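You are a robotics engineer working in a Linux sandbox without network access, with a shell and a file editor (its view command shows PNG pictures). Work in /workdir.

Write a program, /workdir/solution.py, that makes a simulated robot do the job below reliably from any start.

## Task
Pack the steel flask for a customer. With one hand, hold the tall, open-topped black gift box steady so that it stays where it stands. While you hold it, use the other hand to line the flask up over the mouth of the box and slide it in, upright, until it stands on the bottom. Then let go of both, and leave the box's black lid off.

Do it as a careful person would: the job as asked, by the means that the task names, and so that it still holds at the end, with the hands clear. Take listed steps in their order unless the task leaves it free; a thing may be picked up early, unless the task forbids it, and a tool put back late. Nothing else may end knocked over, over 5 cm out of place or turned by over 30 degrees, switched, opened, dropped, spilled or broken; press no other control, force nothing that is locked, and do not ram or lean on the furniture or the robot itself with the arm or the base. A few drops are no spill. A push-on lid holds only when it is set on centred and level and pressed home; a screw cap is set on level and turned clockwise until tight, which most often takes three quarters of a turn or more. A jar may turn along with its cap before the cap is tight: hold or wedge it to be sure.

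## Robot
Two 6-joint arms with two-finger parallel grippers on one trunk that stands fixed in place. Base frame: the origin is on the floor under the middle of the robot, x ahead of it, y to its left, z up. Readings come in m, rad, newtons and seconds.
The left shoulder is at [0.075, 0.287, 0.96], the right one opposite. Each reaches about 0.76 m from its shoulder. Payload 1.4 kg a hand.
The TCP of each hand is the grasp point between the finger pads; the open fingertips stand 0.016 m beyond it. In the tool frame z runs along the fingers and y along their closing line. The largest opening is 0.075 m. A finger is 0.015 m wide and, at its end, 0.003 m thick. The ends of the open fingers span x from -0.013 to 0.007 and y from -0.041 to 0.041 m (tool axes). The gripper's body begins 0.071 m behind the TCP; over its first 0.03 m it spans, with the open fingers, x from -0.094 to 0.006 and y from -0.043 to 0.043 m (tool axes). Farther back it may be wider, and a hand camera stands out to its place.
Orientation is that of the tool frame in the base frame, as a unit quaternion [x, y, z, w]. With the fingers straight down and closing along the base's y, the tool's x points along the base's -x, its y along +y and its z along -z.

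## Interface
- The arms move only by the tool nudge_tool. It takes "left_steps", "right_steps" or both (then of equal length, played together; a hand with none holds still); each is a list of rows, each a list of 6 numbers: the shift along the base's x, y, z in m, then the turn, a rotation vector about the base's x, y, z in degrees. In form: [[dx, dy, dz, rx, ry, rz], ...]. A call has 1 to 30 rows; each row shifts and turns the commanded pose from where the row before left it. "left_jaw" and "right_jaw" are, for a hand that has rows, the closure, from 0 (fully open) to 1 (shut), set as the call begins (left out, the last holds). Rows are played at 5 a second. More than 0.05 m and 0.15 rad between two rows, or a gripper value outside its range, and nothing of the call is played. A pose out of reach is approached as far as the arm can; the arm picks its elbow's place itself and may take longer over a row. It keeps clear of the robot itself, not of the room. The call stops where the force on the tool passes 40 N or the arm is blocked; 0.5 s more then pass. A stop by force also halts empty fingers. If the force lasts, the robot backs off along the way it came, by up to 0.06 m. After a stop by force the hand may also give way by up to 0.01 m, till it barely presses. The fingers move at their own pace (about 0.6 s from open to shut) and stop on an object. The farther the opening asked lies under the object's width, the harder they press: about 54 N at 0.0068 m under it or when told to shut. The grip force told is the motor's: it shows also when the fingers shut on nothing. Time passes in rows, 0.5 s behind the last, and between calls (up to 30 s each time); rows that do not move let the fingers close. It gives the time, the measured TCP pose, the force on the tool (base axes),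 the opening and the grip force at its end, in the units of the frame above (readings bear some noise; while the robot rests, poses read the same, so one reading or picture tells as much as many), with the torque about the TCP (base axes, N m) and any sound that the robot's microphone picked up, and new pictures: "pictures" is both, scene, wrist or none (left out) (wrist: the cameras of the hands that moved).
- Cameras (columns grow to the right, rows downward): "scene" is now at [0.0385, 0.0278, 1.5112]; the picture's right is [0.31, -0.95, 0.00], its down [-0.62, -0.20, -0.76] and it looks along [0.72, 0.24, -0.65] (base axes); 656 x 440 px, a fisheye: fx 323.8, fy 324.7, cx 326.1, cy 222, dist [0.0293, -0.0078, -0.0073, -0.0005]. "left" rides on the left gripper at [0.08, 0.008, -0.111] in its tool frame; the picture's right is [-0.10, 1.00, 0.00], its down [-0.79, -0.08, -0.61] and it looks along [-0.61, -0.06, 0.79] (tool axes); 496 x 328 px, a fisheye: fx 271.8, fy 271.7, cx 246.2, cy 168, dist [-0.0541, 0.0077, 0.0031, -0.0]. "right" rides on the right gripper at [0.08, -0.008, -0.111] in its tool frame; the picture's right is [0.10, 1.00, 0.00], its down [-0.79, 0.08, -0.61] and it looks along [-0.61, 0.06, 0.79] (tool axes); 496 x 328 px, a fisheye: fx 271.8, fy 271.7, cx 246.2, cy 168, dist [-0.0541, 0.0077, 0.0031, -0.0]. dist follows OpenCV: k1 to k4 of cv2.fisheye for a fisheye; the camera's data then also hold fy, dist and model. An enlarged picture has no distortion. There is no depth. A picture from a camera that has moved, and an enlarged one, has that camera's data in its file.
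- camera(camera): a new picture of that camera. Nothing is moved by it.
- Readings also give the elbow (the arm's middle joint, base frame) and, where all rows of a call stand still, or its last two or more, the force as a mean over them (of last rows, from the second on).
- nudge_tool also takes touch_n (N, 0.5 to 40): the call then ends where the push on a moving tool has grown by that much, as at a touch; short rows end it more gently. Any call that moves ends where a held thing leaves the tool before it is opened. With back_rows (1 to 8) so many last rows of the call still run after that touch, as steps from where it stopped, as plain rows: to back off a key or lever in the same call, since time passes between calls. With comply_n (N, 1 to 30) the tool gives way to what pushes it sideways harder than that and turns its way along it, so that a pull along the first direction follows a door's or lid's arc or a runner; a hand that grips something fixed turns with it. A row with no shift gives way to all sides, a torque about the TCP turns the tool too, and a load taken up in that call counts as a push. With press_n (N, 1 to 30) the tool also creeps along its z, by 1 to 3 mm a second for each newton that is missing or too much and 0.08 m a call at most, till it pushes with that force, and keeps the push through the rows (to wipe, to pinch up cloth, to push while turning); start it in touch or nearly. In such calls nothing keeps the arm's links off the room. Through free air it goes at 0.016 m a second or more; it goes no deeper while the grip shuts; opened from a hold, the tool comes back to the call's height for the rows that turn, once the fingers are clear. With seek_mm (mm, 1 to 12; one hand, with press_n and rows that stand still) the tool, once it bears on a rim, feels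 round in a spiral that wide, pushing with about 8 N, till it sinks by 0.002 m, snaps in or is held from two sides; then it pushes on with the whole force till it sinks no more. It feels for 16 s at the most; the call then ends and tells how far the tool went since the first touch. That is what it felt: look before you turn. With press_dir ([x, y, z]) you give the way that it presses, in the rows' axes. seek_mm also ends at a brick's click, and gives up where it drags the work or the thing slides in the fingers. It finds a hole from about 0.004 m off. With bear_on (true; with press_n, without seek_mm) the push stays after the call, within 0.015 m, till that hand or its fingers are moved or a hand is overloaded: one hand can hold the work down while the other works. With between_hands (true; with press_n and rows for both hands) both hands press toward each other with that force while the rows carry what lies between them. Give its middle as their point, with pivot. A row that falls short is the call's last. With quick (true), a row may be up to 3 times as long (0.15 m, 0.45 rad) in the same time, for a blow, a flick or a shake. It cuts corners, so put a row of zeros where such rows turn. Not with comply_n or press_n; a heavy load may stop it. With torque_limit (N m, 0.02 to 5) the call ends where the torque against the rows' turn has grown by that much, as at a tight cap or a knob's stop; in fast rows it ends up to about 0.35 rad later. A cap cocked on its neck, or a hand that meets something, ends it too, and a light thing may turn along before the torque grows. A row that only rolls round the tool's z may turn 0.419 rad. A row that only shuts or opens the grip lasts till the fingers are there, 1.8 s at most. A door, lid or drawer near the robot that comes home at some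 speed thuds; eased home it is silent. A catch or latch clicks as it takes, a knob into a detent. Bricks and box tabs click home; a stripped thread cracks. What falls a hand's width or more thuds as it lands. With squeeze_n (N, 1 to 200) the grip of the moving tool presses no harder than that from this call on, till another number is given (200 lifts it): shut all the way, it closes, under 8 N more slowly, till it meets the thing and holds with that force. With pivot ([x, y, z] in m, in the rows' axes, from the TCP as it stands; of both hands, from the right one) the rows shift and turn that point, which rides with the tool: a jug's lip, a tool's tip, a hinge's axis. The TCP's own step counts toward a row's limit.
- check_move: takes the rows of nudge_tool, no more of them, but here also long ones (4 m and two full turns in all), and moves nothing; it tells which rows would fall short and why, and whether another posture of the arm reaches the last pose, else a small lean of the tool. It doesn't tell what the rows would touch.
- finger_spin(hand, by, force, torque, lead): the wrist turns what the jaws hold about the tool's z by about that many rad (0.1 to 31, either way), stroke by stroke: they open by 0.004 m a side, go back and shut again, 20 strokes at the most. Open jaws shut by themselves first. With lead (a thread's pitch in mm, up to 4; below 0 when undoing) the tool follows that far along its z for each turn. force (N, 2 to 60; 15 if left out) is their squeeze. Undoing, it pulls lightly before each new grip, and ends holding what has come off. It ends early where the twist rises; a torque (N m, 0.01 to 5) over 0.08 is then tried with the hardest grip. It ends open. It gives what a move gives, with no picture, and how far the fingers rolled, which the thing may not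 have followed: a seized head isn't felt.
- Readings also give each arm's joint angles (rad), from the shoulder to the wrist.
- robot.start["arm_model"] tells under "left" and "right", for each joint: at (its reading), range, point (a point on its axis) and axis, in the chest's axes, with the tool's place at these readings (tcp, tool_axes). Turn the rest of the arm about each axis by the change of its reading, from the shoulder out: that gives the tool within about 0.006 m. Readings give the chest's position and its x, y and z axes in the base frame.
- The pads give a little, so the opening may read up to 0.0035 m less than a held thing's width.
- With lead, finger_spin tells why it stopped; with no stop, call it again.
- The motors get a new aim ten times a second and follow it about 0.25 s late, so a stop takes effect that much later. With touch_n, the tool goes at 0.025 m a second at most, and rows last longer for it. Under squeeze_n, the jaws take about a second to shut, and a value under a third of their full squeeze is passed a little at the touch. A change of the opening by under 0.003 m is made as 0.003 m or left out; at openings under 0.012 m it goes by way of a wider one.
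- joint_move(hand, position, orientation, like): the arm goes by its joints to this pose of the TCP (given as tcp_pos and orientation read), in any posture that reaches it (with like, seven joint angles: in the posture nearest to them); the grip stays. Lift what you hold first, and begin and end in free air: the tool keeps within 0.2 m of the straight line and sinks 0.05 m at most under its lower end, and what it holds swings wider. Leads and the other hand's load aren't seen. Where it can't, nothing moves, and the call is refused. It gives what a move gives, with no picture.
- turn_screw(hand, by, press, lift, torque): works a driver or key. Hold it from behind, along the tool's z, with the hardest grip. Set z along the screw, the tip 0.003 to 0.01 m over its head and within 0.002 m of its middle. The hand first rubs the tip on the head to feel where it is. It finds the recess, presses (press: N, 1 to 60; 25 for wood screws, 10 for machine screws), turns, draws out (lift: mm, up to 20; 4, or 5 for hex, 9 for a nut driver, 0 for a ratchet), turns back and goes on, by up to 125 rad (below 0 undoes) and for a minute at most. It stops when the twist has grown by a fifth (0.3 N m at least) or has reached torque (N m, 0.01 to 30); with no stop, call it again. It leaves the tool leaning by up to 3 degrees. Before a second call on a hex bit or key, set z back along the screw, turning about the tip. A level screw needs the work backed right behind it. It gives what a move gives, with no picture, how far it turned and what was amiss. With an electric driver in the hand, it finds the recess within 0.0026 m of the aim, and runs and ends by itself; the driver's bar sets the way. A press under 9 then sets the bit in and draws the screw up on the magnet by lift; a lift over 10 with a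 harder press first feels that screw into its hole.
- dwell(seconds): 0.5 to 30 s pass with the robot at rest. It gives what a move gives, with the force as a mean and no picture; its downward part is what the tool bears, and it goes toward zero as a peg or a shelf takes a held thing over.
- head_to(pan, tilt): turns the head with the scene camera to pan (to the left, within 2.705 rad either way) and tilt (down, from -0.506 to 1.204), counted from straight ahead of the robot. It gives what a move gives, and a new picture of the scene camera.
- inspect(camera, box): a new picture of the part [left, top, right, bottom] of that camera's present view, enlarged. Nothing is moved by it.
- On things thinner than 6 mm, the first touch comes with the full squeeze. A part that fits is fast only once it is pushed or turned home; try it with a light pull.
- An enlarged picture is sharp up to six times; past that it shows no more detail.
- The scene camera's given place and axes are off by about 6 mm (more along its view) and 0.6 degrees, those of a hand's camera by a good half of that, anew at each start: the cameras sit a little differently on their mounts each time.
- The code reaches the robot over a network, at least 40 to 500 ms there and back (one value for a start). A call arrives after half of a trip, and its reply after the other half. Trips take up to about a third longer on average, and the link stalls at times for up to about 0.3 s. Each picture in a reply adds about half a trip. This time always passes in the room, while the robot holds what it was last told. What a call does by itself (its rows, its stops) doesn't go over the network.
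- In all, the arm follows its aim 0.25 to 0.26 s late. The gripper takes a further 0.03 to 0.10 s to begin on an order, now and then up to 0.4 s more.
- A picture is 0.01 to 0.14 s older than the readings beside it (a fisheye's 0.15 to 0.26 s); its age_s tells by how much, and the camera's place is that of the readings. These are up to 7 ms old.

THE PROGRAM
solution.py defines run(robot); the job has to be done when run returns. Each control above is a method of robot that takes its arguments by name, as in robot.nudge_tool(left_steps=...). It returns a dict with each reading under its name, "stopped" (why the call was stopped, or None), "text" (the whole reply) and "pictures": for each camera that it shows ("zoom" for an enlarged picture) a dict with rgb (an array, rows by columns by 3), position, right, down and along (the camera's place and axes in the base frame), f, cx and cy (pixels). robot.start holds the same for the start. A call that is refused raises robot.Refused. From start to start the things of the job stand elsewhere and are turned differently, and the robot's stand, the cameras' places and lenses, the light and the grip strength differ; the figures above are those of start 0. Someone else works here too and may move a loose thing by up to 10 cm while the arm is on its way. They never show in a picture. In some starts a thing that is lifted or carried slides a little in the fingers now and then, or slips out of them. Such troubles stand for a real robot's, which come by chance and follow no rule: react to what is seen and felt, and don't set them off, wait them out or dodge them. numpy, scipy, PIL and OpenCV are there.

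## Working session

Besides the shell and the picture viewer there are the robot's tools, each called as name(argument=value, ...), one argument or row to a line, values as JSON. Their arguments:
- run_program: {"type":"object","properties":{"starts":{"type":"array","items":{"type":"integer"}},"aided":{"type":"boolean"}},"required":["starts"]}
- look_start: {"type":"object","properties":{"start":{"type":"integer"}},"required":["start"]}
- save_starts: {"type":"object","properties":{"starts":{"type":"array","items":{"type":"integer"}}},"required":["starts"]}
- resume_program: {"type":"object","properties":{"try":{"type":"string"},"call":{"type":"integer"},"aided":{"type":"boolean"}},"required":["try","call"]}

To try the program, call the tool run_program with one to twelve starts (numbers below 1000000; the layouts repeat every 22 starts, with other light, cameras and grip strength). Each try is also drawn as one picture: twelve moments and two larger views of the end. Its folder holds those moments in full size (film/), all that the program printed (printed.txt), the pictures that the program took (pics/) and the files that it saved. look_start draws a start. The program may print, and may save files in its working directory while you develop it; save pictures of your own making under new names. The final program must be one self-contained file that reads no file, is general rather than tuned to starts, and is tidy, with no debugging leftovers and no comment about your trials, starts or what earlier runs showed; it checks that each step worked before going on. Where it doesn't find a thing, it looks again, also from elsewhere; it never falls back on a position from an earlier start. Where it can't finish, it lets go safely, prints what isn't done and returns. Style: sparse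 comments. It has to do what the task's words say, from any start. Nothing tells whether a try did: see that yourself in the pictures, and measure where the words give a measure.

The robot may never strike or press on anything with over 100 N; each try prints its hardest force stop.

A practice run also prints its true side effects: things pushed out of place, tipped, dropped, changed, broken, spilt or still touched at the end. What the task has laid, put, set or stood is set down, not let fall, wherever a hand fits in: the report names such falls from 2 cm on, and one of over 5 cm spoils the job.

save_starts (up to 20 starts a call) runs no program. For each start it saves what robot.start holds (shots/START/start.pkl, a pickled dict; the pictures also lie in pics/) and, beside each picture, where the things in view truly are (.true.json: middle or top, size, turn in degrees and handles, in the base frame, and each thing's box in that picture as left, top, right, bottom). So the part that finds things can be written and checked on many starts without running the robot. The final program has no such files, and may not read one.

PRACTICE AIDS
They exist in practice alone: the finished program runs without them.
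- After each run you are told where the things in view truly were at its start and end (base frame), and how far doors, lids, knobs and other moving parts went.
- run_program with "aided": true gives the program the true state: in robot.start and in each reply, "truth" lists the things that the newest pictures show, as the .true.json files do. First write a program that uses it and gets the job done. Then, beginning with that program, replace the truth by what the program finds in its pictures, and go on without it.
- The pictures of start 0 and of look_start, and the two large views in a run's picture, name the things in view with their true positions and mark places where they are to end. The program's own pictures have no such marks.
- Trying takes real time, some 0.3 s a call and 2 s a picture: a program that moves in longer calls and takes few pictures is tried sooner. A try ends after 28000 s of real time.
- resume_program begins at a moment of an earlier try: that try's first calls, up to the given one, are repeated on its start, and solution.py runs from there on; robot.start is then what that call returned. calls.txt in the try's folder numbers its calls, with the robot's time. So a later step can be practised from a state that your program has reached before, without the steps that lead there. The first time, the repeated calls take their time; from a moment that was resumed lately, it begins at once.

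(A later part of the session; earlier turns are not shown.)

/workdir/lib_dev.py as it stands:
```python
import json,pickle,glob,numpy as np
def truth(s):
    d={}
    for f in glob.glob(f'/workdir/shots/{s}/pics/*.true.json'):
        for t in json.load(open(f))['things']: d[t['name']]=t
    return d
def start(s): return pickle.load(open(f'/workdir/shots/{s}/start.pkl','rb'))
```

View /workdir/pics/sheet0.png

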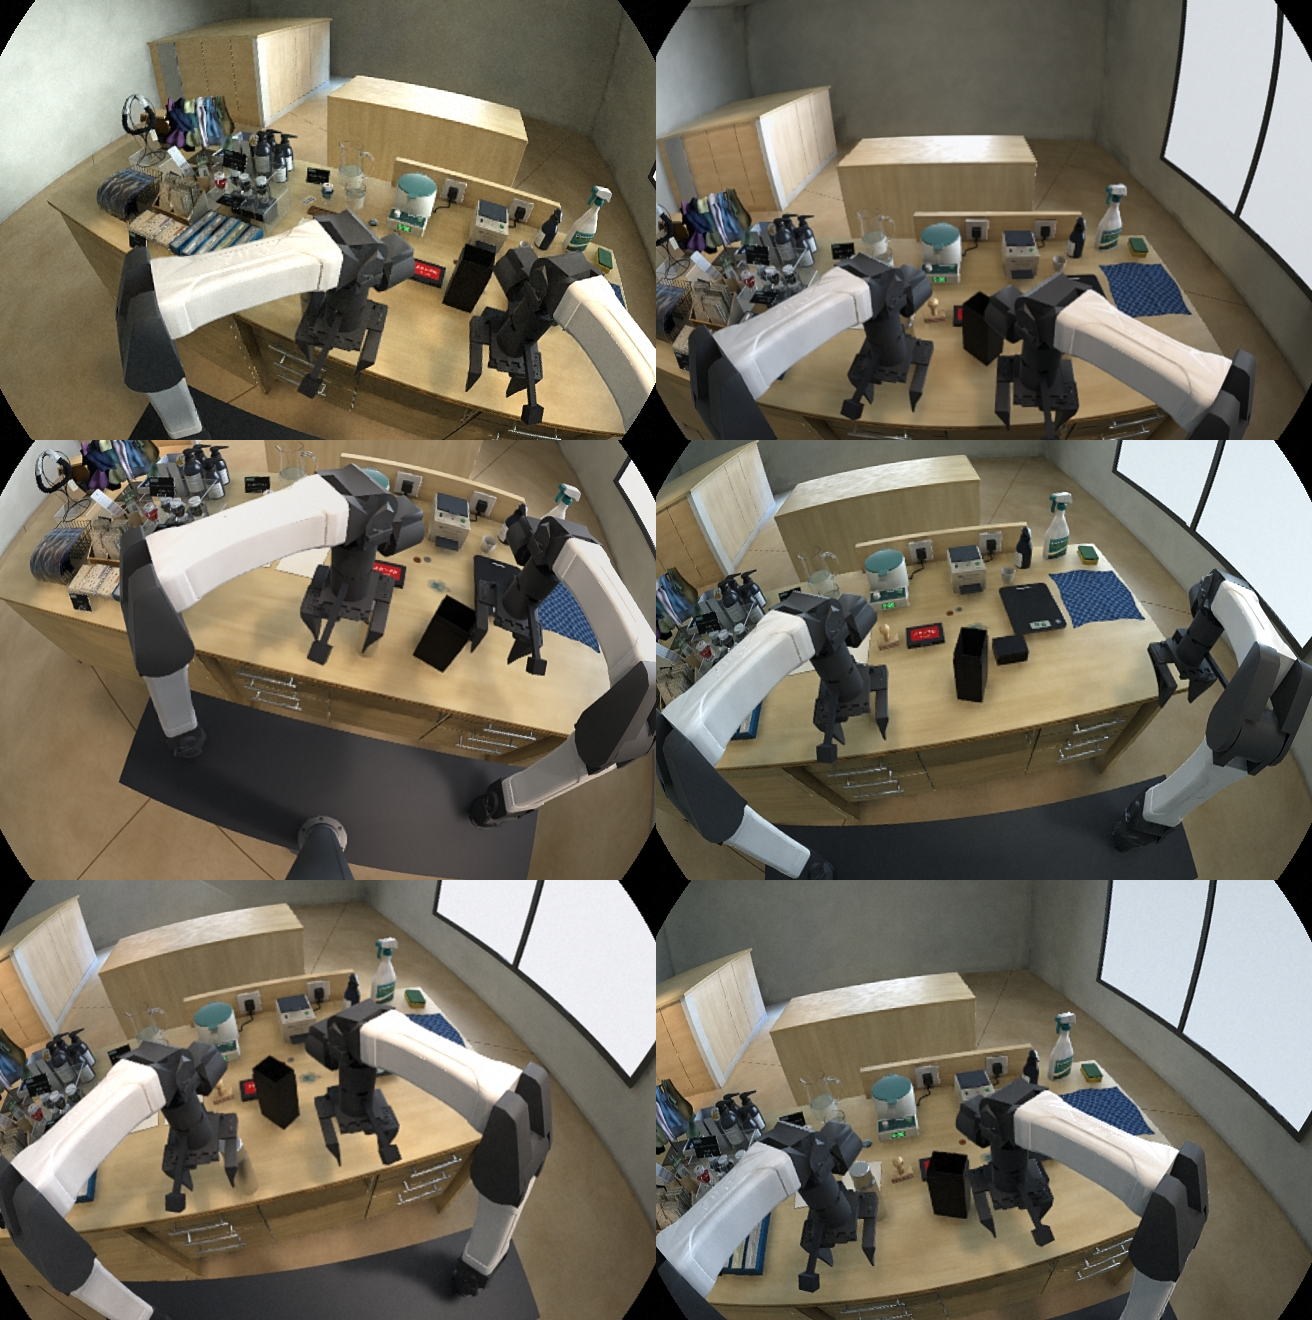

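View /workdir/pics/sheet1.png

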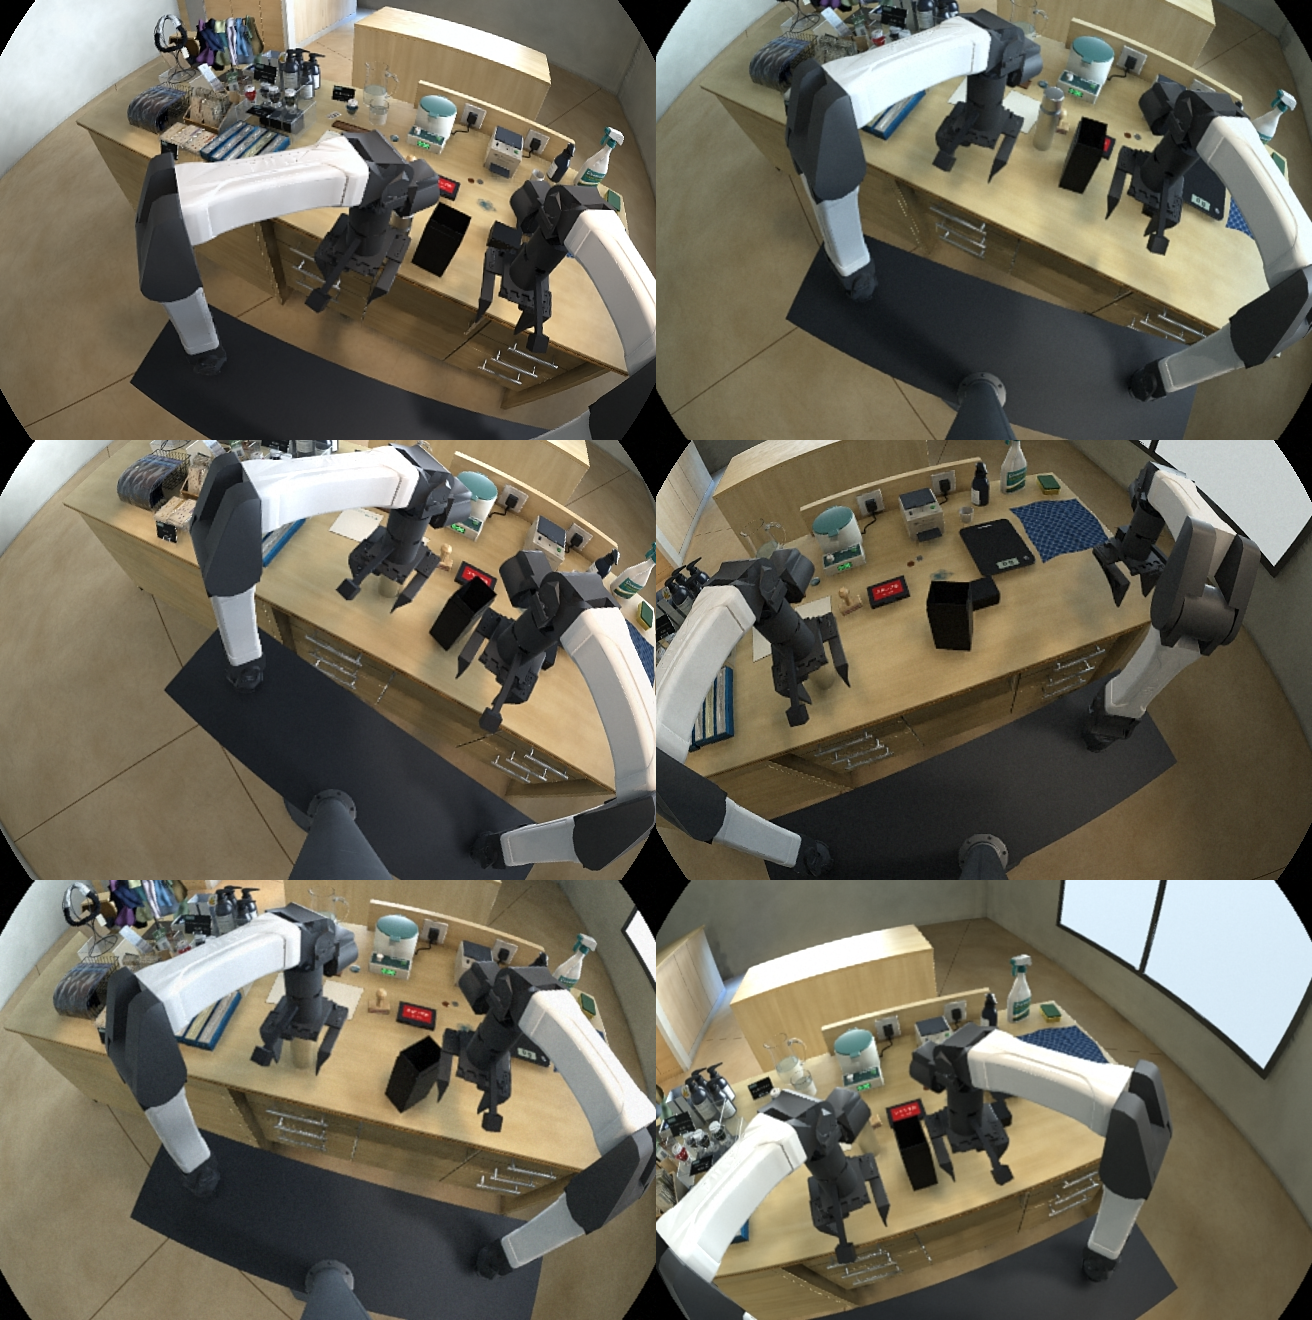

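```bash
cd /workdir; mkdir -p src; cat > src/kin.py <<'E'
import numpy as np
import cv2
from scipy.spatial.transform import Rotation as Rot
from scipy.optimize import least_squares
from scipy import ndimage

UP = np.array([0.0, 0.0, 1.0])
JOINTS = [0, 1, 3, 4, 5, 6]


def unit(v):
    v = np.asarray(v, float)
    return v / np.linalg.norm(v, axis=-1, keepdims=True)


def turn(vec):
    return cv2.Rodrigues(np.asarray(vec, float))[0]


def turn_vec(R):
    return Rot.from_matrix(R).as_rotvec()


def heading(yaw):
    return np.array([np.cos(yaw), np.sin(yaw), 0.0])


def tool_axes(yaw, pitch):
    """Fingers point toward yaw, pitch below level, and close along a level line."""
    z = heading(yaw) * np.cos(pitch) - UP * np.sin(pitch)
    y = heading(yaw + np.pi / 2)
    return np.column_stack([np.cross(y, z), y, z])


class Chain:
    def __init__(self, start, side):
        m = start["arm_model"][side]
        origin, axes = np.array(start["chest position"]), np.array(start["chest axes"]).T
        self.at = np.array(m["at"])[JOINTS]
        self.lo, self.hi = np.array(m["range"])[JOINTS].T
        self.points = np.array(m["point"])[JOINTS] @ axes.T + origin
        self.axes = unit(np.array(m["axis"])[JOINTS] @ axes.T)
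        self.tcp = axes @ np.array(m["tcp"]) + origin
        self.R = Rot.from_matrix(axes @ np.array(m["tool_axes"]).T).as_matrix()

    def forward(self, q):
        R, t = np.eye(3), np.zeros(3)
        points, axes = [], []
        for p, a, d in zip(self.points, self.axes, q - self.at):
            points.append(R @ p + t)
            axes.append(R @ a)
            step = turn(a * d)
            t = t + R @ (p - step @ p)
            R = R @ step
        return R @ self.tcp + t, R @ self.R, np.array(points), np.array(axes)

    def solve(self, pos, R, q):
        q = np.array(q, float)
        for _ in range(40):
            p, Rq, points, axes = self.forward(q)
            err = np.r_[pos - p, 0.2 * cv2.Rodrigues(R @ Rq.T)[0].ravel()]
            if np.linalg.norm(err) < 2e-4:
                return q
            J = np.vstack([np.cross(axes, p - points).T, 0.2 * axes.T])
            dq = np.linalg.solve(J.T @ J + 1e-5 * np.eye(6), J.T @ err)
            q = np.clip(q + dq * min(1.0, 0.4 / np.abs(dq).max()), self.lo, self.hi)
        return None

    def margin(self, q):
        return float(np.minimum(q - self.lo, self.hi - q).min())
E
cat > t1.py <<'E'
from lib_dev import *
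exec(open('src/kin.py').read())
np.set_printoptions(precision=3,suppress=True,linewidth=150)
st=start(0); L=Chain(st,'left'); Rr=Chain(st,'right')
for s in (3,12):
    s2=start(s)
    for c,side in ((L,'left'),(Rr,'right')):
        print(c.forward(np.array(s2[side+'_joint angles'])[JOINTS])[0], s2[side+'_tcp_pos'])
print(L.forward(np.array([0,0,np.pi/2,0,np.pi/2,0])))
print(Rr.forward(np.array([0,0,np.pi/2,0,np.pi/2,0])))
# max pitch vs radius, height, relative yaw
for z in (0.98,1.08,1.18):
  print('z',z)
  for r in (0.3,0.35,0.4,0.45,0.5,0.55,0.6,0.65,0.7,0.73,0.76):
    row=[]
    for yaw in (0,20,40,60,80):
        ok=[]
        for pitch in range(-20,91,5):
            q=L.solve(np.array([0.06+r,0.3,z]),tool_axes(np.radians(yaw),np.radians(pitch)),np.array([0,0.5,1.5,0,1.57,0]))
            if q is not None and L.margin(q)>0.05: ok.append(pitch)
        row.append((min(ok),max(ok)) if ok else None)
    print(r,row)
E
python3 t1.py
```

```text
[0.291 0.16  0.996] [0.2908, 0.1597, 0.9961]
[ 0.271 -0.45   0.993] [0.2711, -0.4501, 0.9924]
[0.269 0.047 0.994] [0.2695, 0.0473, 0.9941]
[ 0.201 -0.521  0.992] [0.2007, -0.5213, 0.9923]
(array([0.565, 0.3  , 1.24 ]), array([[-0., -0.,  1.],
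       [ 0.,  1.,  0.],
       [-1.,  0., -0.]]), array([[0.06 , 0.3  , 0.919],
       [0.08 , 0.3  , 0.96 ],
       [0.08 , 0.3  , 1.224],
       [0.325, 0.3  , 1.284],
       [0.399, 0.3  , 1.323],
       [0.434, 0.3  , 1.284]]), array([[ 0.,  0., -1.],
       [-0.,  1.,  0.],
       [-0.,  1., -0.],
       [-0.,  1., -0.],
       [-0.,  0.,  1.],
       [-1., -0.,  0.]]))
(array([ 0.565, -0.3  ,  1.24 ]), array([[ 0., -0.,  1.],
       [-0.,  1.,  0.],
       [-1., -0.,  0.]]), array([[ 0.06 , -0.3  ,  0.919],
       [ 0.08 , -0.3  ,  0.96 ],
       [ 0.08 , -0.3  ,  1.224],
       [ 0.325, -0.3  ,  1.284],
       [ 0.399, -0.3  ,  1.323],
       [ 0.434, -0.3  ,  1.284]]), array([[ 0.,  0.,  1.],
       [-0.,  1.,  0.],
       [-0.,  1.,  0.],
       [-0.,  1., -0.],
       [ 0.,  0., -1.],
       [ 1.,  0., -0.]]))
z 0.98
0.3 [(10, 90), (5, 90), (0, 90), (10, 90), (35, 90)]
0.35 [(0, 90), (-5, 90), (0, 90), (5, 90), (35, 90)]
0.4 [(-5, 85), (-5, 85), (-5, 85), (0, 85), (35, 90)]
0.45 [(-5, 75), (-5, 75), (-5, 75), (0, 75), None]
0.5 [(-10, 70), (-10, 70), (-5, 65), (-5, 60), None]
0.55 [(-10, 60), (-10, 55), (-10, 55), (-5, 40), None]
0.6 [(-15, 50), (-15, 45), (-15, 40), (-10, 20), None]
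0.65 [(-20, 35), (-20, 35), (-20, 25), (-15, 5), None]
0.7 [(-20, 25), (-20, 20), (-20, 10), None, None]
0.73 [(-20, 15), (-20, 10), None, None, None]
0.76 [(-20, 5), (-20, -5), None, None, None]
z 1.08
0.3 [(-15, 75), (-15, 70), (-10, 70), (10, 55), None]
0.35 [(-20, 70), (-20, 70), (-10, 65), (5, 55), None]
0.4 [(-20, 65), (-15, 65), (-10, 60), (0, 50), None]
0.45 [(-20, 60), (-20, 60), (-15, 55), (-5, 40), None]
0.5 [(-20, 55), (-20, 55), (-15, 45), (-5, 30), None]
0.55 [(-20, 45), (-20, 45), (-20, 35), (-10, 20), None]
0.6 [(-20, 35), (-20, 35), (-20, 25), (-15, 10), None]
0.65 [(-20, 25), (-20, 25), (-20, 15), (-15, -5), None]
0.7 [(-20, 15), (-20, 10), (-20, 0), None, None]
0.73 [(-20, 5), (-20, 0), None, None, None]
0.76 [(-20, -10), None, None, None, None]
z 1.18
0.3 [(-20, 50), (-20, 50), (-15, 40), None, None]
0.35 [(-20, 50), (-20, 50), (-20, 40), (5, 10), None]
0.4 [(-20, 50), (-20, 45), (-20, 40), (-5, 20), None]
0.45 [(-20, 45), (-20, 40), (-20, 35), (-10, 15), None]
0.5 [(-20, 35), (-20, 35), (-20, 25), (-10, 10), None]
0.55 [(-20, 30), (-20, 25), (-20, 20), (-20, 5), None]
0.6 [(-20, 20), (-20, 20), (-20, 10), (-20, 0), None]
0.65 [(-20, 10), (-20, 10), (-20, 0), None, None]
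0.7 [(-20, 0), (-20, -5), None, None, None]
0.73 [(-20, -10), (-20, -20), None, None, None]
0.76 [None, None, None, None, None]
```

```bash
cd /workdir; cat > src/exp_base.py <<'E'

import pickle
np.set_printoptions(precision=4, suppress=True, linewidth=170)
class X:
    def __init__(s, robot):
        s.r = robot; s.last = robot.start
        s.ch = {h: Chain(robot.start, h) for h in ("left", "right")}
        s.cmd = {h: s.pose(h) for h in s.ch}
        s.n = 0
    def pose(s, h):
        return np.array(s.last[h + "_tcp_pos"]), Rot.from_quat(s.last[h + "_orientation"]).as_matrix()
    def q(s, h): return np.array(s.last[h + "_joint angles"])[JOINTS]
    def play(s, paths, **kw):
        n = max(len(p) for p in paths.values())
        args = {}
        for h, path in paths.items():
            rows = []; p0, R0 = s.cmd[h]
            for p, R in path:
                rows.append([*map(float, p - p0), *map(float, np.degrees(turn_vec(R @ R0.T)))]); p0, R0 = p, R
            s.cmd[h] = (p0, R0)
            args[h + "_steps"] = rows + [[0.0] * 6] * (n - len(rows))
        for i in range(0, n, 30):
            s.last = s.r.nudge_tool(**{k: v[i:i + 30] for k, v in args.items()}, **kw)
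        for h in paths:
            p, R = s.pose(h)
            print(h, 't', s.last['t'], 'p', p, 'err', (p - s.cmd[h][0]) * 1000, np.degrees(turn_vec(R @ s.cmd[h][1].T)), 'F', s.last[h + '_force'], 'w', s.last[h+'_width'], s.last[h+'_grasp_force'], s.last['stopped'])
    def line(s, h, p, R, step=0.03):
        p0, R0 = s.cmd[h]; v = turn_vec(R @ R0.T); p = np.array(p, float)
        n = int(max(np.linalg.norm(p - p0) / step, np.linalg.norm(v) / 0.12)) + 1
        return [(p0 + (p - p0) * k / n, turn(v * k / n) @ R0) for k in range(1, n + 1)]
    def go(s, h, p, R, step=0.03, **kw): s.play({h: s.line(h, p, R, step)}, **kw)
    def save(s, name, rep):
        pickle.dump(rep, open(f'{s.n:02d}_{name}.pkl', 'wb')); s.n += 1
        return rep
def project(c, P):
    d = (np.asarray(P) - c['position']) @ np.array([c['right'], c['down'], c['along']]).T
    r = np.hypot(d[..., 0], d[..., 1]); th = np.arctan2(r, d[..., 2]); k = c['dist']
    td = th * (1 + k[0] * th**2 + k[1] * th**4 + k[2] * th**6 + k[3] * th**8)
    return np.stack([c['cx'] + c['f'] * td * d[..., 0] / r, c['cy'] + c['fy'] * td * d[..., 1] / r], -1)
def tru(rep):
    t = rep.get('truth') or []
    if isinstance(t, dict): t = t.get('things', t)
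    return {a['name']: a for a in t}
E
cat > src/exp1.py <<'E'

def run(robot):
    x = X(robot); D = np.radians
    x.play({h: x.line(h, x.cmd[h][0] + [0, 0, 0.06], tool_axes(0, D(72))) for h in x.ch})
    print(x.last['text'])
    x.play({'left': x.line('left', [0.34, 0.40, 1.12], tool_axes(D(20), D(45))), 'right': x.line('right', [0.32, -0.45, 1.12], tool_axes(D(-30), D(45)))})
    rep = x.save('scene', robot.head_to(pan=0, tilt=0.95)); print(rep['text'], rep.keys(), rep.get('truth'))
    T = tru(rep); c = rep['pictures']['scene']
    for nm in ('steel flask', 'tall gift box'):
        u, v = project(c, T[nm]['centre'])
        rep = x.save('zoom', robot.inspect(camera='scene', box=[int(u - 50), int(v - 50), int(u + 50), int(v + 50)]))
        print(rep['text'], {k: (v if k != 'rgb' else v.shape) for k, v in rep['pictures']['zoom'].items()}, rep.keys())
    F = np.array(T['steel flask']['centre']); B = np.array(T['tall gift box']['centre']); table = F[2] - 0.093
    yaw = np.arctan2(F[1] - 0.3, F[0] - 0.06); RL = tool_axes(yaw, D(15))
    by = D((T['tall gift box']['yaw'] + 60) % 180 - 60); RR = tool_axes(by, D(20))
    pf = F + UP * 0.083; pb = B + UP * 0.04 - heading(by) * 0.02
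    x.play({'left': x.line('left', pf - heading(yaw) * 0.10 + UP * 0.03, RL), 'right': x.line('right', pb - heading(by) * 0.10 + UP * 0.1, RR)})
    x.play({'left': x.line('left', pf - heading(yaw) * 0.08, RL), 'right': x.line('right', pb - heading(by) * 0.09, RR)}, pictures='both')
    x.save('pre', x.last); print(x.last['text'])
    for h in x.ch:
        rep = x.save('zoom', robot.inspect(camera=h, box=[146, 30, 346, 230]))
        print({k: (v if k != 'rgb' else v.shape) for k, v in rep['pictures']['zoom'].items()})
    for k in range(3):
        x.play({h: [x.cmd[h]] for h in x.ch})
    for d in ([0,0,1],[0,1,0],[1,0,0]):
        for sg in (1,1,1,1,-1,-1,-1,-1):
            x.play({h: [(x.cmd[h][0] + np.array(d) * 0.002 * sg, x.cmd[h][1])] for h in x.ch})
E
cat src/kin.py src/exp_base.py src/exp1.py > solution.py
```

```text
(no output)
```

run_program(
  starts=[5],
  aided=true,
)

```text
start 5: the program ran to its end; ended at 35 s after 36 calls; force stops 0; side effects: none; picture: runs/003_start5/film.png
truly, at the start (base frame, m): tall gift box middle [0.506, -0.036, 0.889], turned -110.0 degrees; steel flask middle [0.514, 0.16, 0.894], turned -174.0 degrees; black box lid middle [0.537, -0.249, 0.822], turned -87.0 degrees; souvenir stamp middle [0.628, 0.092, 0.84], turned -77.0 degrees; ink pad lid middle [0.636, -0.018, 0.816], turned to -0.0 degrees (shut 0.0, open 120.0); writing board middle [0.631, 0.213, 0.802], turned -91.0 degrees; ink pad middle [0.639, -0.017, 0.807], turned -87.0 degrees; pen box middle [0.452, 0.504, 0.818], turned -87.0 degrees; glass pen middle [0.452, 0.504, 0.83], turned -87.0 degrees; pen box lid middle [0.452, 0.504, 0.811], turned -87.0 degrees; writing board middle [0.628, 0.358, 0.802], turned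 -84.0 degrees
truly, at the end (base frame, m): tall gift box middle [0.506, -0.036, 0.889], turned -110.0 degrees; steel flask middle [0.514, 0.16, 0.894], turned -174.0 degrees; tall gift box inside top [0.506, -0.036, 0.803], turned -110.0 degrees; black box lid middle [0.537, -0.249, 0.822], turned -87.0 degrees; ink pad lid middle [0.636, -0.018, 0.816], turned to -0.0 degrees (shut 0.0, open 120.0); ink pad middle [0.639, -0.017, 0.807], turned -87.0 degrees; souvenir stamp middle [0.628, 0.092, 0.84], turned -77.0 degrees; writing board middle [0.631, 0.213, 0.802], turned -91.0 degrees; coin middle [0.729, -0.097, 0.801], turned -87.0 degrees; coin middle [0.742, -0.127, 0.802], turned -87.0 degrees; writing board middle [0.628, 0.358, 0.802], turned -84.0 degrees; parcel scale middle [0.708, -0.354, 0.81], turned -87.0 degrees; glass pen middle [0.452, 0.504, 0.83], turned -87.0 degrees; pen box middle [0.452, 0.504, 0.818], turned -87.0 degrees; pen box lid middle [0.452, 0.504, 0.811], turned -87.0 degrees; tester pen middle [0.74, 0.328, 0.808], turned -87.0 degrees
truly, parts that move: ink pad lid turns from 0 (shut) to 120 (open) degrees: -0 at the start, -0 to -0 on the way, -0 at the end; parcel scale tare button slides from 0 (shut) to 2 (open) mm: -0 at the start, -0 to -0 on the way, -0 at the end
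t t 26.9 p [ 0.4704 -0.1358  0.9336] err [2.0222 1.5662 4.6   ] [ 0.0221 -0.8169 -0.1584] F [0.4, 0.9, 2.2] w 0.0749 0.0 None
left t 27.8 p [0.4367 0.1841 0.9759] err [-0.8523  0.5258 -1.1   ] [-0.165   0.4037 -0.1497] F [-2.2, 1.9, 1.2] w 0.0749 0.1 None
right t 27.8 p [ 0.4709 -0.1378  0.9332] err [2.5222 1.5662 4.2   ] [-0.0387 -0.8931 -0.3036] F [-0.2, 0.3, 0.8] w 0.0749 0.1 None
left t 28.6 p [0.437  0.1841 0.9741] err [-2.5523  0.5258 -2.9   ] [-0.1305  0.6311 -0.1329] F [-3.0, 1.3, 0.6] w 0.0749 0.0 None
right t 28.6 p [ 0.4702 -0.138   0.9305] err [-0.1778  1.3662  1.5   ] [-0.1988 -0.3868 -0.2837] F [-3.7, 1.7, 0.4] w 0.0749 0.0 None
left t 29.4 p [0.4379 0.1842 0.973 ] err [-3.6523  0.6258 -4.    ] [-0.0931  0.8801 -0.1402] F [-4.3, 1.8, 0.5] w 0.0749 0.0 None
right t 29.4 p [ 0.4711 -0.1381  0.9294] err [-1.2778  1.2662  0.4   ] [-0.068  -0.2953 -0.3068] F [-4.0, 1.2, 0.5] w 0.0749 0.1 None
left t 30.3 p [0.4403 0.184  0.9726] err [-3.2523  0.4258 -4.4   ] [-0.0796  0.9705 -0.1507] F [-2.5, 0.1, 0.1] w 0.0749 0.0 None
right t 30.3 p [ 0.4733 -0.1382  0.929 ] err [-1.0778  1.1662  0.    ] [-0.2366 -0.2184 -0.3769] F [-6.5, 1.8, -0.9] w 0.0749 0.0 None
left t 31.1 p [0.442  0.1835 0.9723] err [-3.5523 -0.0742 -4.7   ] [-0.0796  0.9705 -0.1507] F [-2.4, 0.2, -1.1] w 0.0749 0.1 None
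right t 31.1 p [ 0.4759 -0.1385  0.9289] err [-0.4778  0.8662 -0.1   ] [-0.1826 -0.2952 -0.4144] F [-3.9, 0.4, -0.6] w 0.0749 0.1 None
left t 32.0 p [0.4418 0.1834 0.9723] err [-1.7523 -0.1742 -4.7   ] [-0.0032  0.8666 -0.0712] F [1.2, -0.5, 0.0] w 0.0749 0.1 None
right t 32.0 p [ 0.4759 -0.1385  0.9293] err [1.5222 0.8662 0.3   ] [-0.1287 -0.3719 -0.4519] F [1.5, 1.1, -0.6] w 0.0749 0.1 None
left t 32.8 p [0.4418 0.1833 0.9724] err [ 0.2477 -0.2742 -4.6   ] [-0.0032  0.8666 -0.0712] F [1.9, 0.2, -1.2] w 0.0749 0.1 None
right t 32.8 p [ 0.4755 -0.1383  0.9288] err [ 3.1222  1.0662 -0.2   ] [-0.2363 -0.3328 -0.3373] F [4.8, 0.3, -0.3] w 0.0749 0.0 None
left t 33.8 p [0.4416 0.1827 0.9752] err [ 2.0477 -0.8742 -1.8   ] [-0.1336  0.4693  0.0228] F [2.7, -0.2, 0.5] w 0.0749 0.0 None
right t 33.8 p [ 0.4735 -0.1389  0.9265] err [ 3.1222  0.4662 -2.5   ] [-0.2281  0.097  -0.2475] F [3.6, -0.6, 1.0] w 0.0749 0.0 None
left t 34.6 p [0.4405 0.1826 0.978 ] err [ 2.9477 -0.9742  1.    ] [-0.2848  0.0752 -0.0421] F [4.0, 0.8, -0.8] w 0.0749 0.0 None
right t 34.6 p [ 0.4705 -0.1389  0.9243] err [ 2.1222  0.4662 -4.7   ] [-0.2266  0.4878 -0.3798] F [3.5, -0.4, -1.1] w 0.0749 0.1 None
```

```bash
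cd /workdir/runs/003_start5; ls . pics film; cut -c1-420 printed.txt | grep -v "^left_\|^right_\|^chest" | head -64
```

```text
.:
00_scene.pkl
01_zoom.pkl
02_zoom.pkl
03_pre.pkl
04_zoom.pkl
05_zoom.pkl
calls.txt
film
film.png
pics
printed.txt
solution.py

film:
00_0s.png
01_6s.png
02_6s.png
03_11s.png
04_17s.png
05_17s.png
06_22s.png
07_22s.png
08_28s.png
09_33s.png
10_33s.png
11_35s.png

pics:
000_left.json
000_left.png
000_right.json
000_right.png
000_scene.json
000_scene.png
003_scene.json
003_scene.png
004_zoom.json
004_zoom.png
005_zoom.json
005_zoom.png
007_left.json
007_left.png
007_right.json
007_right.png
007_scene.json
007_scene.png
008_zoom.json
008_zoom.png
009_zoom.json
009_zoom.png
left t 1.4 p [0.2898 0.1647 1.0582] err [-1.7  0.8 -3.4] [ 0.2443  0.9781 -0.0773] F [2.5, -1.1, 1.6] w 0.0749 0.1 None
right t 1.4 p [ 0.3078 -0.1297  1.0582] err [-1.3 -1.4 -3.8] [-0.3394  1.4482 -0.0538] F [3.0, 2.3, 1.7] w 0.0749 0.1 None
t: 1.4
left joints allow a turn about the tool's z of: [2.793, -1.571]
right joints allow a turn about the tool's z of: [1.396, -2.793]
head pan, tilt: [-0.197, 0.679]
left t 4.2 p [0.3384 0.4017 1.1188] err [-1.6  1.7 -1.2] [-0.1523  0.5483  0.3075] F [0.6, 0.0, 1.2] w 0.0749 0.1 None
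right t 4.2 p [ 0.3177 -0.4495  1.1183] err [-2.3  0.5 -1.7] [ 0.266   0.2458 -0.1618] F [-1.2, 2.2, -2.7] w 0.0749 0.0 None
t: 5.5
head pan, tilt: [0.0, 0.948] dict_keys(['stopped', 'text', 't', 'left_tcp_pos', 'left_orientation', 'left_force', 'left_ft_torque', 'left_width', 'left_grasp_force', 'left_joint angles', 'left_elbow', 'right_tcp_pos', 'right_orientation', 'right_force', 'right_ft_torque', 'right_width', 'right_grasp_force', 'right_joint angles', 'right_elbow', 'chest position', 'chest axes', 'head pan, tilt', 'truth', 'pictures']) [{
6.14 times; it has an f, cx and cy of its own {'position': array([0.0302, 0.    , 1.4917]), 'right': array([ 0.0002, -1.    ,  0.    ]), 'down': array([-0.812 , -0.0002, -0.5837]), 'along': array([ 0.5837,  0.0001, -0.812 ]), 'f': 1989.6, 'cx': 760.7, 'cy': 452.3, 'age_s': 0.18, 'rgb': (656, 656, 3)} dict_keys(['stopped', 'text', '6.14 times; it has an f, cx and cy of its own', 'truth', 'pictures'])
6.42 times; it has an f, cx and cy of its own {'position': array([0.0302, 0.    , 1.4917]), 'right': array([ 0.0002, -1.    ,  0.    ]), 'down': array([-0.812 , -0.0002, -0.5837]), 'along': array([ 0.5837,  0.0001, -0.812 ]), 'f': 2079.7, 'cx': 228.4, 'cy': 427.3, 'age_s': 0.17, 'rgb': (656, 656, 3)} dict_keys(['stopped', 'text', '6.42 times; it has an f, cx and cy of its own', 'truth', 'pictures'])
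left t 9.8 p [0.4198 0.1909 1.0108] err [1.3597 1.4323 3.8   ] [-0.1908  0.1316  0.6067] F [2.0, -0.1, 2.1] w 0.0749 0.0 None
right t 9.8 p [ 0.4643 -0.1502  1.0292] err [-0.6576 -1.4369  0.2   ] [-0.2272 -0.166  -0.7297] F [-3.9, 0.3, -1.6] w 0.0749 0.1 None
left t 11.3 p [0.4376 0.1848 0.9798] err [0.0477 1.2258 2.8   ] [-0.3361 -0.0795  0.3624] F [0.1, -0.6, 3.0] w 0.0749 0.0 None
right t 11.3 p [ 0.4705 -0.1403  0.9351] err [ 2.1222 -0.9338  6.1   ] [ 0.2136 -0.7631  0.0032] F [-1.1, -1.2, 2.3] w 0.0749 0.0 None
t: 11.3
left joints allow a turn about the tool's z of: [2.094, -2.094]
right joints allow a turn about the tool's z of: [2.793, -1.396]
head pan, tilt: [0.0, 0.948]
{'position': array([0.3188, 0.2306, 0.9304]), 'right': array([0.3103, 0.9465, 0.0887]), 'down': array([-0.396 ,  0.0439,  0.9172]), 'along': array([ 0.8643, -0.3197,  0.3884]), 'f': 567.7, 'cx': 248.4, 'cy': 349.2, 'age_s': 0.234, 'rgb': (496, 496, 3)}
{'position': array([ 0.434 , -0.2673,  0.8973]), 'right': array([-0.9451,  0.3097, -0.104 ]), 'down': array([-0.1904, -0.2637,  0.9456]), 'along': array([0.2654, 0.9135, 0.3083]), 'f': 567.7, 'cx': 248.4, 'cy': 349.2, 'age_s': 0.2, 'rgb': (496, 496, 3)}
left t 12.7 p [0.4376 0.1848 0.9798] err [0.0477 1.2258 2.8   ] [-0.3361 -0.0795  0.3624] F [0.3, -0.7, 2.5] w 0.0749 0.1 None
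right t 12.7 p [ 0.4704 -0.1403  0.9351] err [ 2.0222 -0.9338  6.1   ] [ 0.1758 -0.7088 -0.0506] F [1.0, -0.7, 2.3] w 0.0749 0.0 None
left t 13.6 p [0.4376 0.1848 0.9798] err [0.0477 1.2258 2.8   ] [-0.3361 -0.0795  0.3624] F [-0.7, -0.2, 2.7] w 0.0749 0.1 None
right t 13.6 p [ 0.4704 -0.1403  0.9351] err [ 2.0222 -0.9338  6.1   ] [ 0.1758 -0.7088 -0.0506] F [0.2, -1.4, 1.0] w 0.0749 0.1 None
left t 14.4 p [0.4376 0.1848 0.9798] err [0.0477 1.2258 2.8   ] [-0.3361 -0.0795  0.3624] F [-0.7, 0.7, 2.3] w 0.0749 0.2 None
right t 14.4 p [ 0.4704 -0.1403  0.9351] err [ 2.0222 -0.9338  6.1   ] [ 0.1758 -0.7088 -0.0506] F [0.3, -0.7, 2.6] w 0.0749 0.0 None
left t 15.2 p [0.4376 0.1845 0.9799] err [0.0477 0.9258 0.9   ] [-0.3361 -0.0795  0.3624] F [-0.4, 1.1, 0.4] w 0.0749 0.1 None
right t 15.2 p [ 0.4704 -0.1402  0.9352] err [ 2.0222 -0.8338  4.2   ] [ 0.1758 -0.7088 -0.0506] F [-0.9, -1.0, 1.0] w 0.0749 0.1 None
left t 16.1 p [0.4366 0.1844 0.978 ] err [-0.9523  0.8258 -3.    ] [-0.1817  0.4767  0.2716] F [-0.2, 1.3, 1.1] w 0.0749 0.0 None
right t 16.1 p [ 0.4704 -0.1402  0.9354] err [ 2.0222 -0.8338  2.4   ] [ 0.1758 -0.7088 -0.0506] F [1.2, -0.7, 0.0] w 0.0749 0.0 None
left t 16.9 p [0.4363 0.1847 0.9771] err [-1.2523  1.1258 -5.9   ] [-0.1338  0.7942  0.2778] F [-0.3, -0.2, -2.8] w 0.0749 0.0 None
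right t 16.9 p [ 0.47   -0.1403  0.9351] err [ 1.6222 -0.9338  0.1   ] [ 0.1989 -0.5781  0.0409] F [-1.5, -0.1, -0.1] w 0.0749 0.0 None
left t 17.7 p [0.4365 0.184  0.9793] err [-1.0523  0.4258 -5.7   ] [-0.0439  0.7807  0.3468] F [0.9, 0.5, -3.7] w 0.0749 0.1 None
right t 17.7 p [ 0.4688 -0.1403  0.9345] err [ 0.4222 -0.9338 -2.5   ] [ 0.2235 -0.0568  0.0002] F [1.0, 0.2, -1.0] w 0.0749 0.1 None
left t 18.6 p [0.4365 0.1842 0.9792] err [-1.0523  0.6258 -3.8   ] [-0.1338  0.7942  0.2778] F [1.0, -0.5, -0.6] w 0.0749 0.0 None
right t 18.6 p [ 0.4683 -0.1392  0.9342] err [-0.0778  0.1662 -0.8   ] [ 0.1319  0.0739 -0.0159] F [2.1, -0.9, 1.3] w 0.0749 0.1 None
left t 19.4 p [0.4372 0.1838 0.9802] err [-0.3523  0.2258 -0.8   ] [-0.1817  0.4767  0.2716] F [0.0, -0.5, 0.9] w 0.0749 0.0 None
right t 19.4 p [ 0.4686 -0.1389  0.9342] err [0.2222 0.4662 1.2   ] [ 0.2235 -0.0568  0.0002] F [0.6, -1.4, 0.9] w 0.0749 0.1 None
left t 20.3 p [0.4375 0.1826 0.9819] err [-0.0523 -0.9742  2.9   ] [-0.333   0.0825  0.2066] F [-0.4, 0.2, 1.6] w 0.0749 0.1 None
right t 20.3 p [ 0.4687 -0.1388  0.9341] err [0.3222 0.5662 3.1   ] [ 0.1843 -0.2791  0.0394] F [5.8, -0.9, 0.0] w 0.0749 0.0 None
left t 21.1 p [0.4379 0.1826 0.9801] err [ 0.3477 -0.9742  3.1   ] [-0.3436  0.0135  0.1932] F [-0.9, 0.2, 2.0] w 0.0749 0.1 None
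right t 21.1 p [ 0.4698 -0.1387  0.9344] err [1.4222 0.6662 5.4   ] [ 0.2904 -0.709   0.057 ] F [-0.6, -0.4, 2.1] w 0.0749 0.0 None
left t 21.9 p [0.4384 0.1838 0.9802] err [ 0.8477 -1.7742  3.2   ] [-0.3436  0.0135  0.1932] F [-0.2, -0.5, 1.5] w 0.0749 0.0 None
right t 21.9 p [ 0.4703 -0.1373  0.9349] err [1.9222 0.0662 5.9   ] [ 0.2743 -0.8007  0.1878] F [0.2, -1.4, 2.1] w 0.0749 0.0 None
left t 22.8 p [0.4389 0.1854 0.9786] err [ 1.3477 -2.1742  1.6   ] [-0.3811  0.0898  0.4555] F [1.2, -0.9, 2.9] w 0.0749 0.0 None
right t 22.8 p [ 0.47   -0.1353  0.935 ] err [1.6222 0.0662 6.    ] [ 0.2743 -0.8007  0.1878] F [0.2, -0.9, 2.7] w 0.0749 0.1 None
left t 23.6 p [0.4392 0.1879 0.9784] err [ 1.6477 -1.6742  1.4   ] [-0.471   0.1033  0.3865] F [2.1, -1.2, 1.0] w 0.0749 0.1 None
right t 23.6 p [ 0.4702 -0.1333  0.9353] err [1.8222 0.0662 6.3   ] [ 0.1975 -0.8548  0.134 ] F [0.7, -1.2, 1.2] w 0.0749 0.0 None
left t 24.4 p [0.4382 0.1903 0.9764] err [ 0.6477 -1.2742 -0.6   ] [-0.354   0.4105  0.3027] F [3.6, -1.9, -0.4] w 0.0749 0.0 None
right t 24.4 p [ 0.4703 -0.1316  0.9355] err [ 1.9222 -0.2338  6.5   ] [ 0.2743 -0.8007  0.1878] F [0.7, -1.6, 1.3] w 0.0749 0.1 None
left t 25.3 p [0.4381 0.1894 0.9765] err [ 0.5477 -0.1742 -0.5   ] [-0.354   0.4105  0.3027] F [0.7, -0.1, 0.3] w 0.0749 0.1 None
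right t 25.3 p [ 0.4699 -0.1326  0.9344] err [1.5222 0.7662 5.4   ] [ 0.2904 -0.709   0.057 ] F [2.6, -0.9, 0.9] w 0.0749 0.1 None
left t 26.1 p [0.4379 0.1881 0.9763] err [ 0.3477  0.5258 -0.7   ] [-0.3748  0.4136  0.1439] F [-0.4, 1.9, 0.6] w 0.0749 0.1 None
right t 26.1 p [ 0.4701 -0.1338  0.9339] err [1.7222 1.5662 4.9   ] [ 0.1758 -0.7088 -0.0506] F [0.5, 0.6, 1.1] w 0.0749 0.1 None
left t 26.9 p [0.4371 0.1859 0.9763] err [-0.4523  0.3258 -0.7   ] [-0.2474  0.324  -0.0494] F [-2.6, 1.9, 1.5] w 0.0749 0.0 None
right t 26.9 p [ 0.4704 -0.1358  0.9336] err [2.0222 1.5662 4.6   ] [ 0.0221 -0.8169 -0.1584] F [0.4, 0.9, 2.2] w 0.0749 0.0 None
left t 27.8 p [0.4367 0.1841 0.9759] err [-0.8523  0.5258 -1.1   ] [-0.165   0.4037 -0.1497] F [-2.2, 1.9, 1.2] w 0.0749 0.1 None
right t 27.8 p [ 0.4709 -0.1378  0.9332] err [2.5222 1.5662 4.2   ] [-0.0387 -0.8931 -0.3036] F [-0.2, 0.3, 0.8] w 0.0749 0.1 None
left t 28.6 p [0.437  0.1841 0.9741] err [-2.5523  0.5258 -2.9   ] [-0.1305  0.6311 -0.1329] F [-3.0, 1.3, 0.6] w 0.0749 0.0 None
right t 28.6 p [ 0.4702 -0.138   0.9305] err [-0.1778  1.3662  1.5   ] [-0.1988 -0.3868 -0.2837] F [-3.7, 1.7, 0.4] w 0.0749 0.0 None
left t 29.4 p [0.4379 0.1842 0.973 ] err [-3.6523  0.6258 -4.    ] [-0.0931  0.8801 -0.1402] F [-4.3, 1.8, 0.5] w 0.0749 0.0 None
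right t 29.4 p [ 0.4711 -0.1381  0.9294] err [-1.2778  1.2662  0.4   ] [-0.068  -0.2953 -0.3068] F [-4.0, 1.2, 0.5] w 0.0749 0.1 None
```

View /workdir/runs/003_start5/film.png

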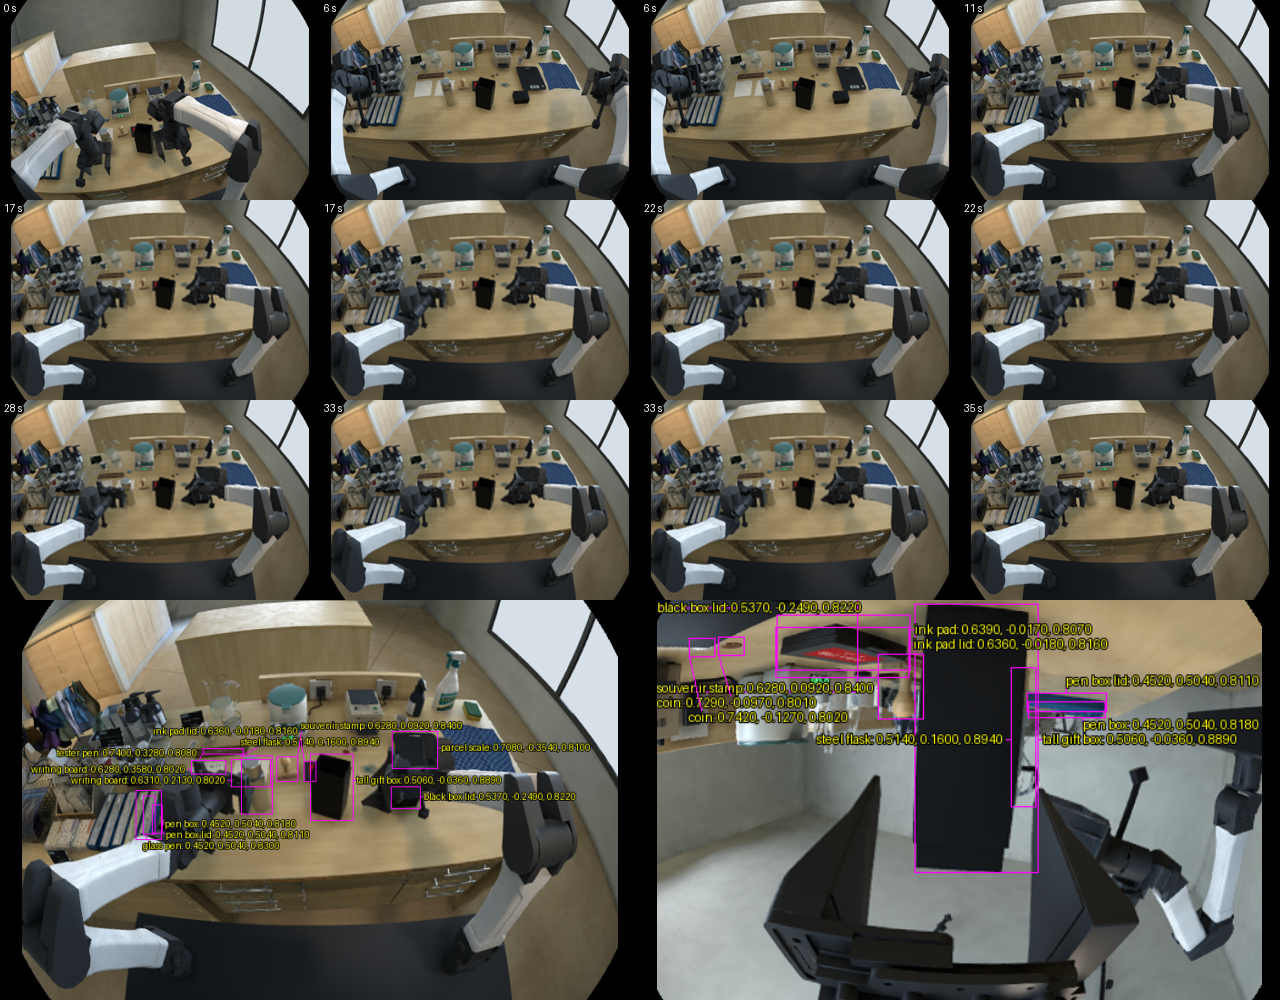

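```bash
cd /workdir; cat > mont.py <<'E'
import sys
from PIL import Image
def mont(ims,out,W=1400):
    ims=[Image.open(f) if isinstance(f,str) else (f if hasattr(f,'paste') else Image.fromarray(f)) for f in ims]
    x=y=h=0;pos=[];w=0
    for im in ims:
        if x+im.width>W: x=0;y+=h;h=0
        pos.append((x,y));x+=im.width;h=max(h,im.height);w=max(w,x)
    M=Image.new('RGB',(w,y+h))
    for im,p in zip(ims,pos): M.paste(im,p)
    M.save(out)
if __name__=='__main__': mont(sys.argv[1:],'/workdir/pics/m.png')
E
cd runs/003_start5/pics; python3 /workdir/mont.py 004_zoom.png 005_zoom.png 007_left.png 007_right.png 008_zoom.png 009_zoom.png
```

```text
(no output)
```

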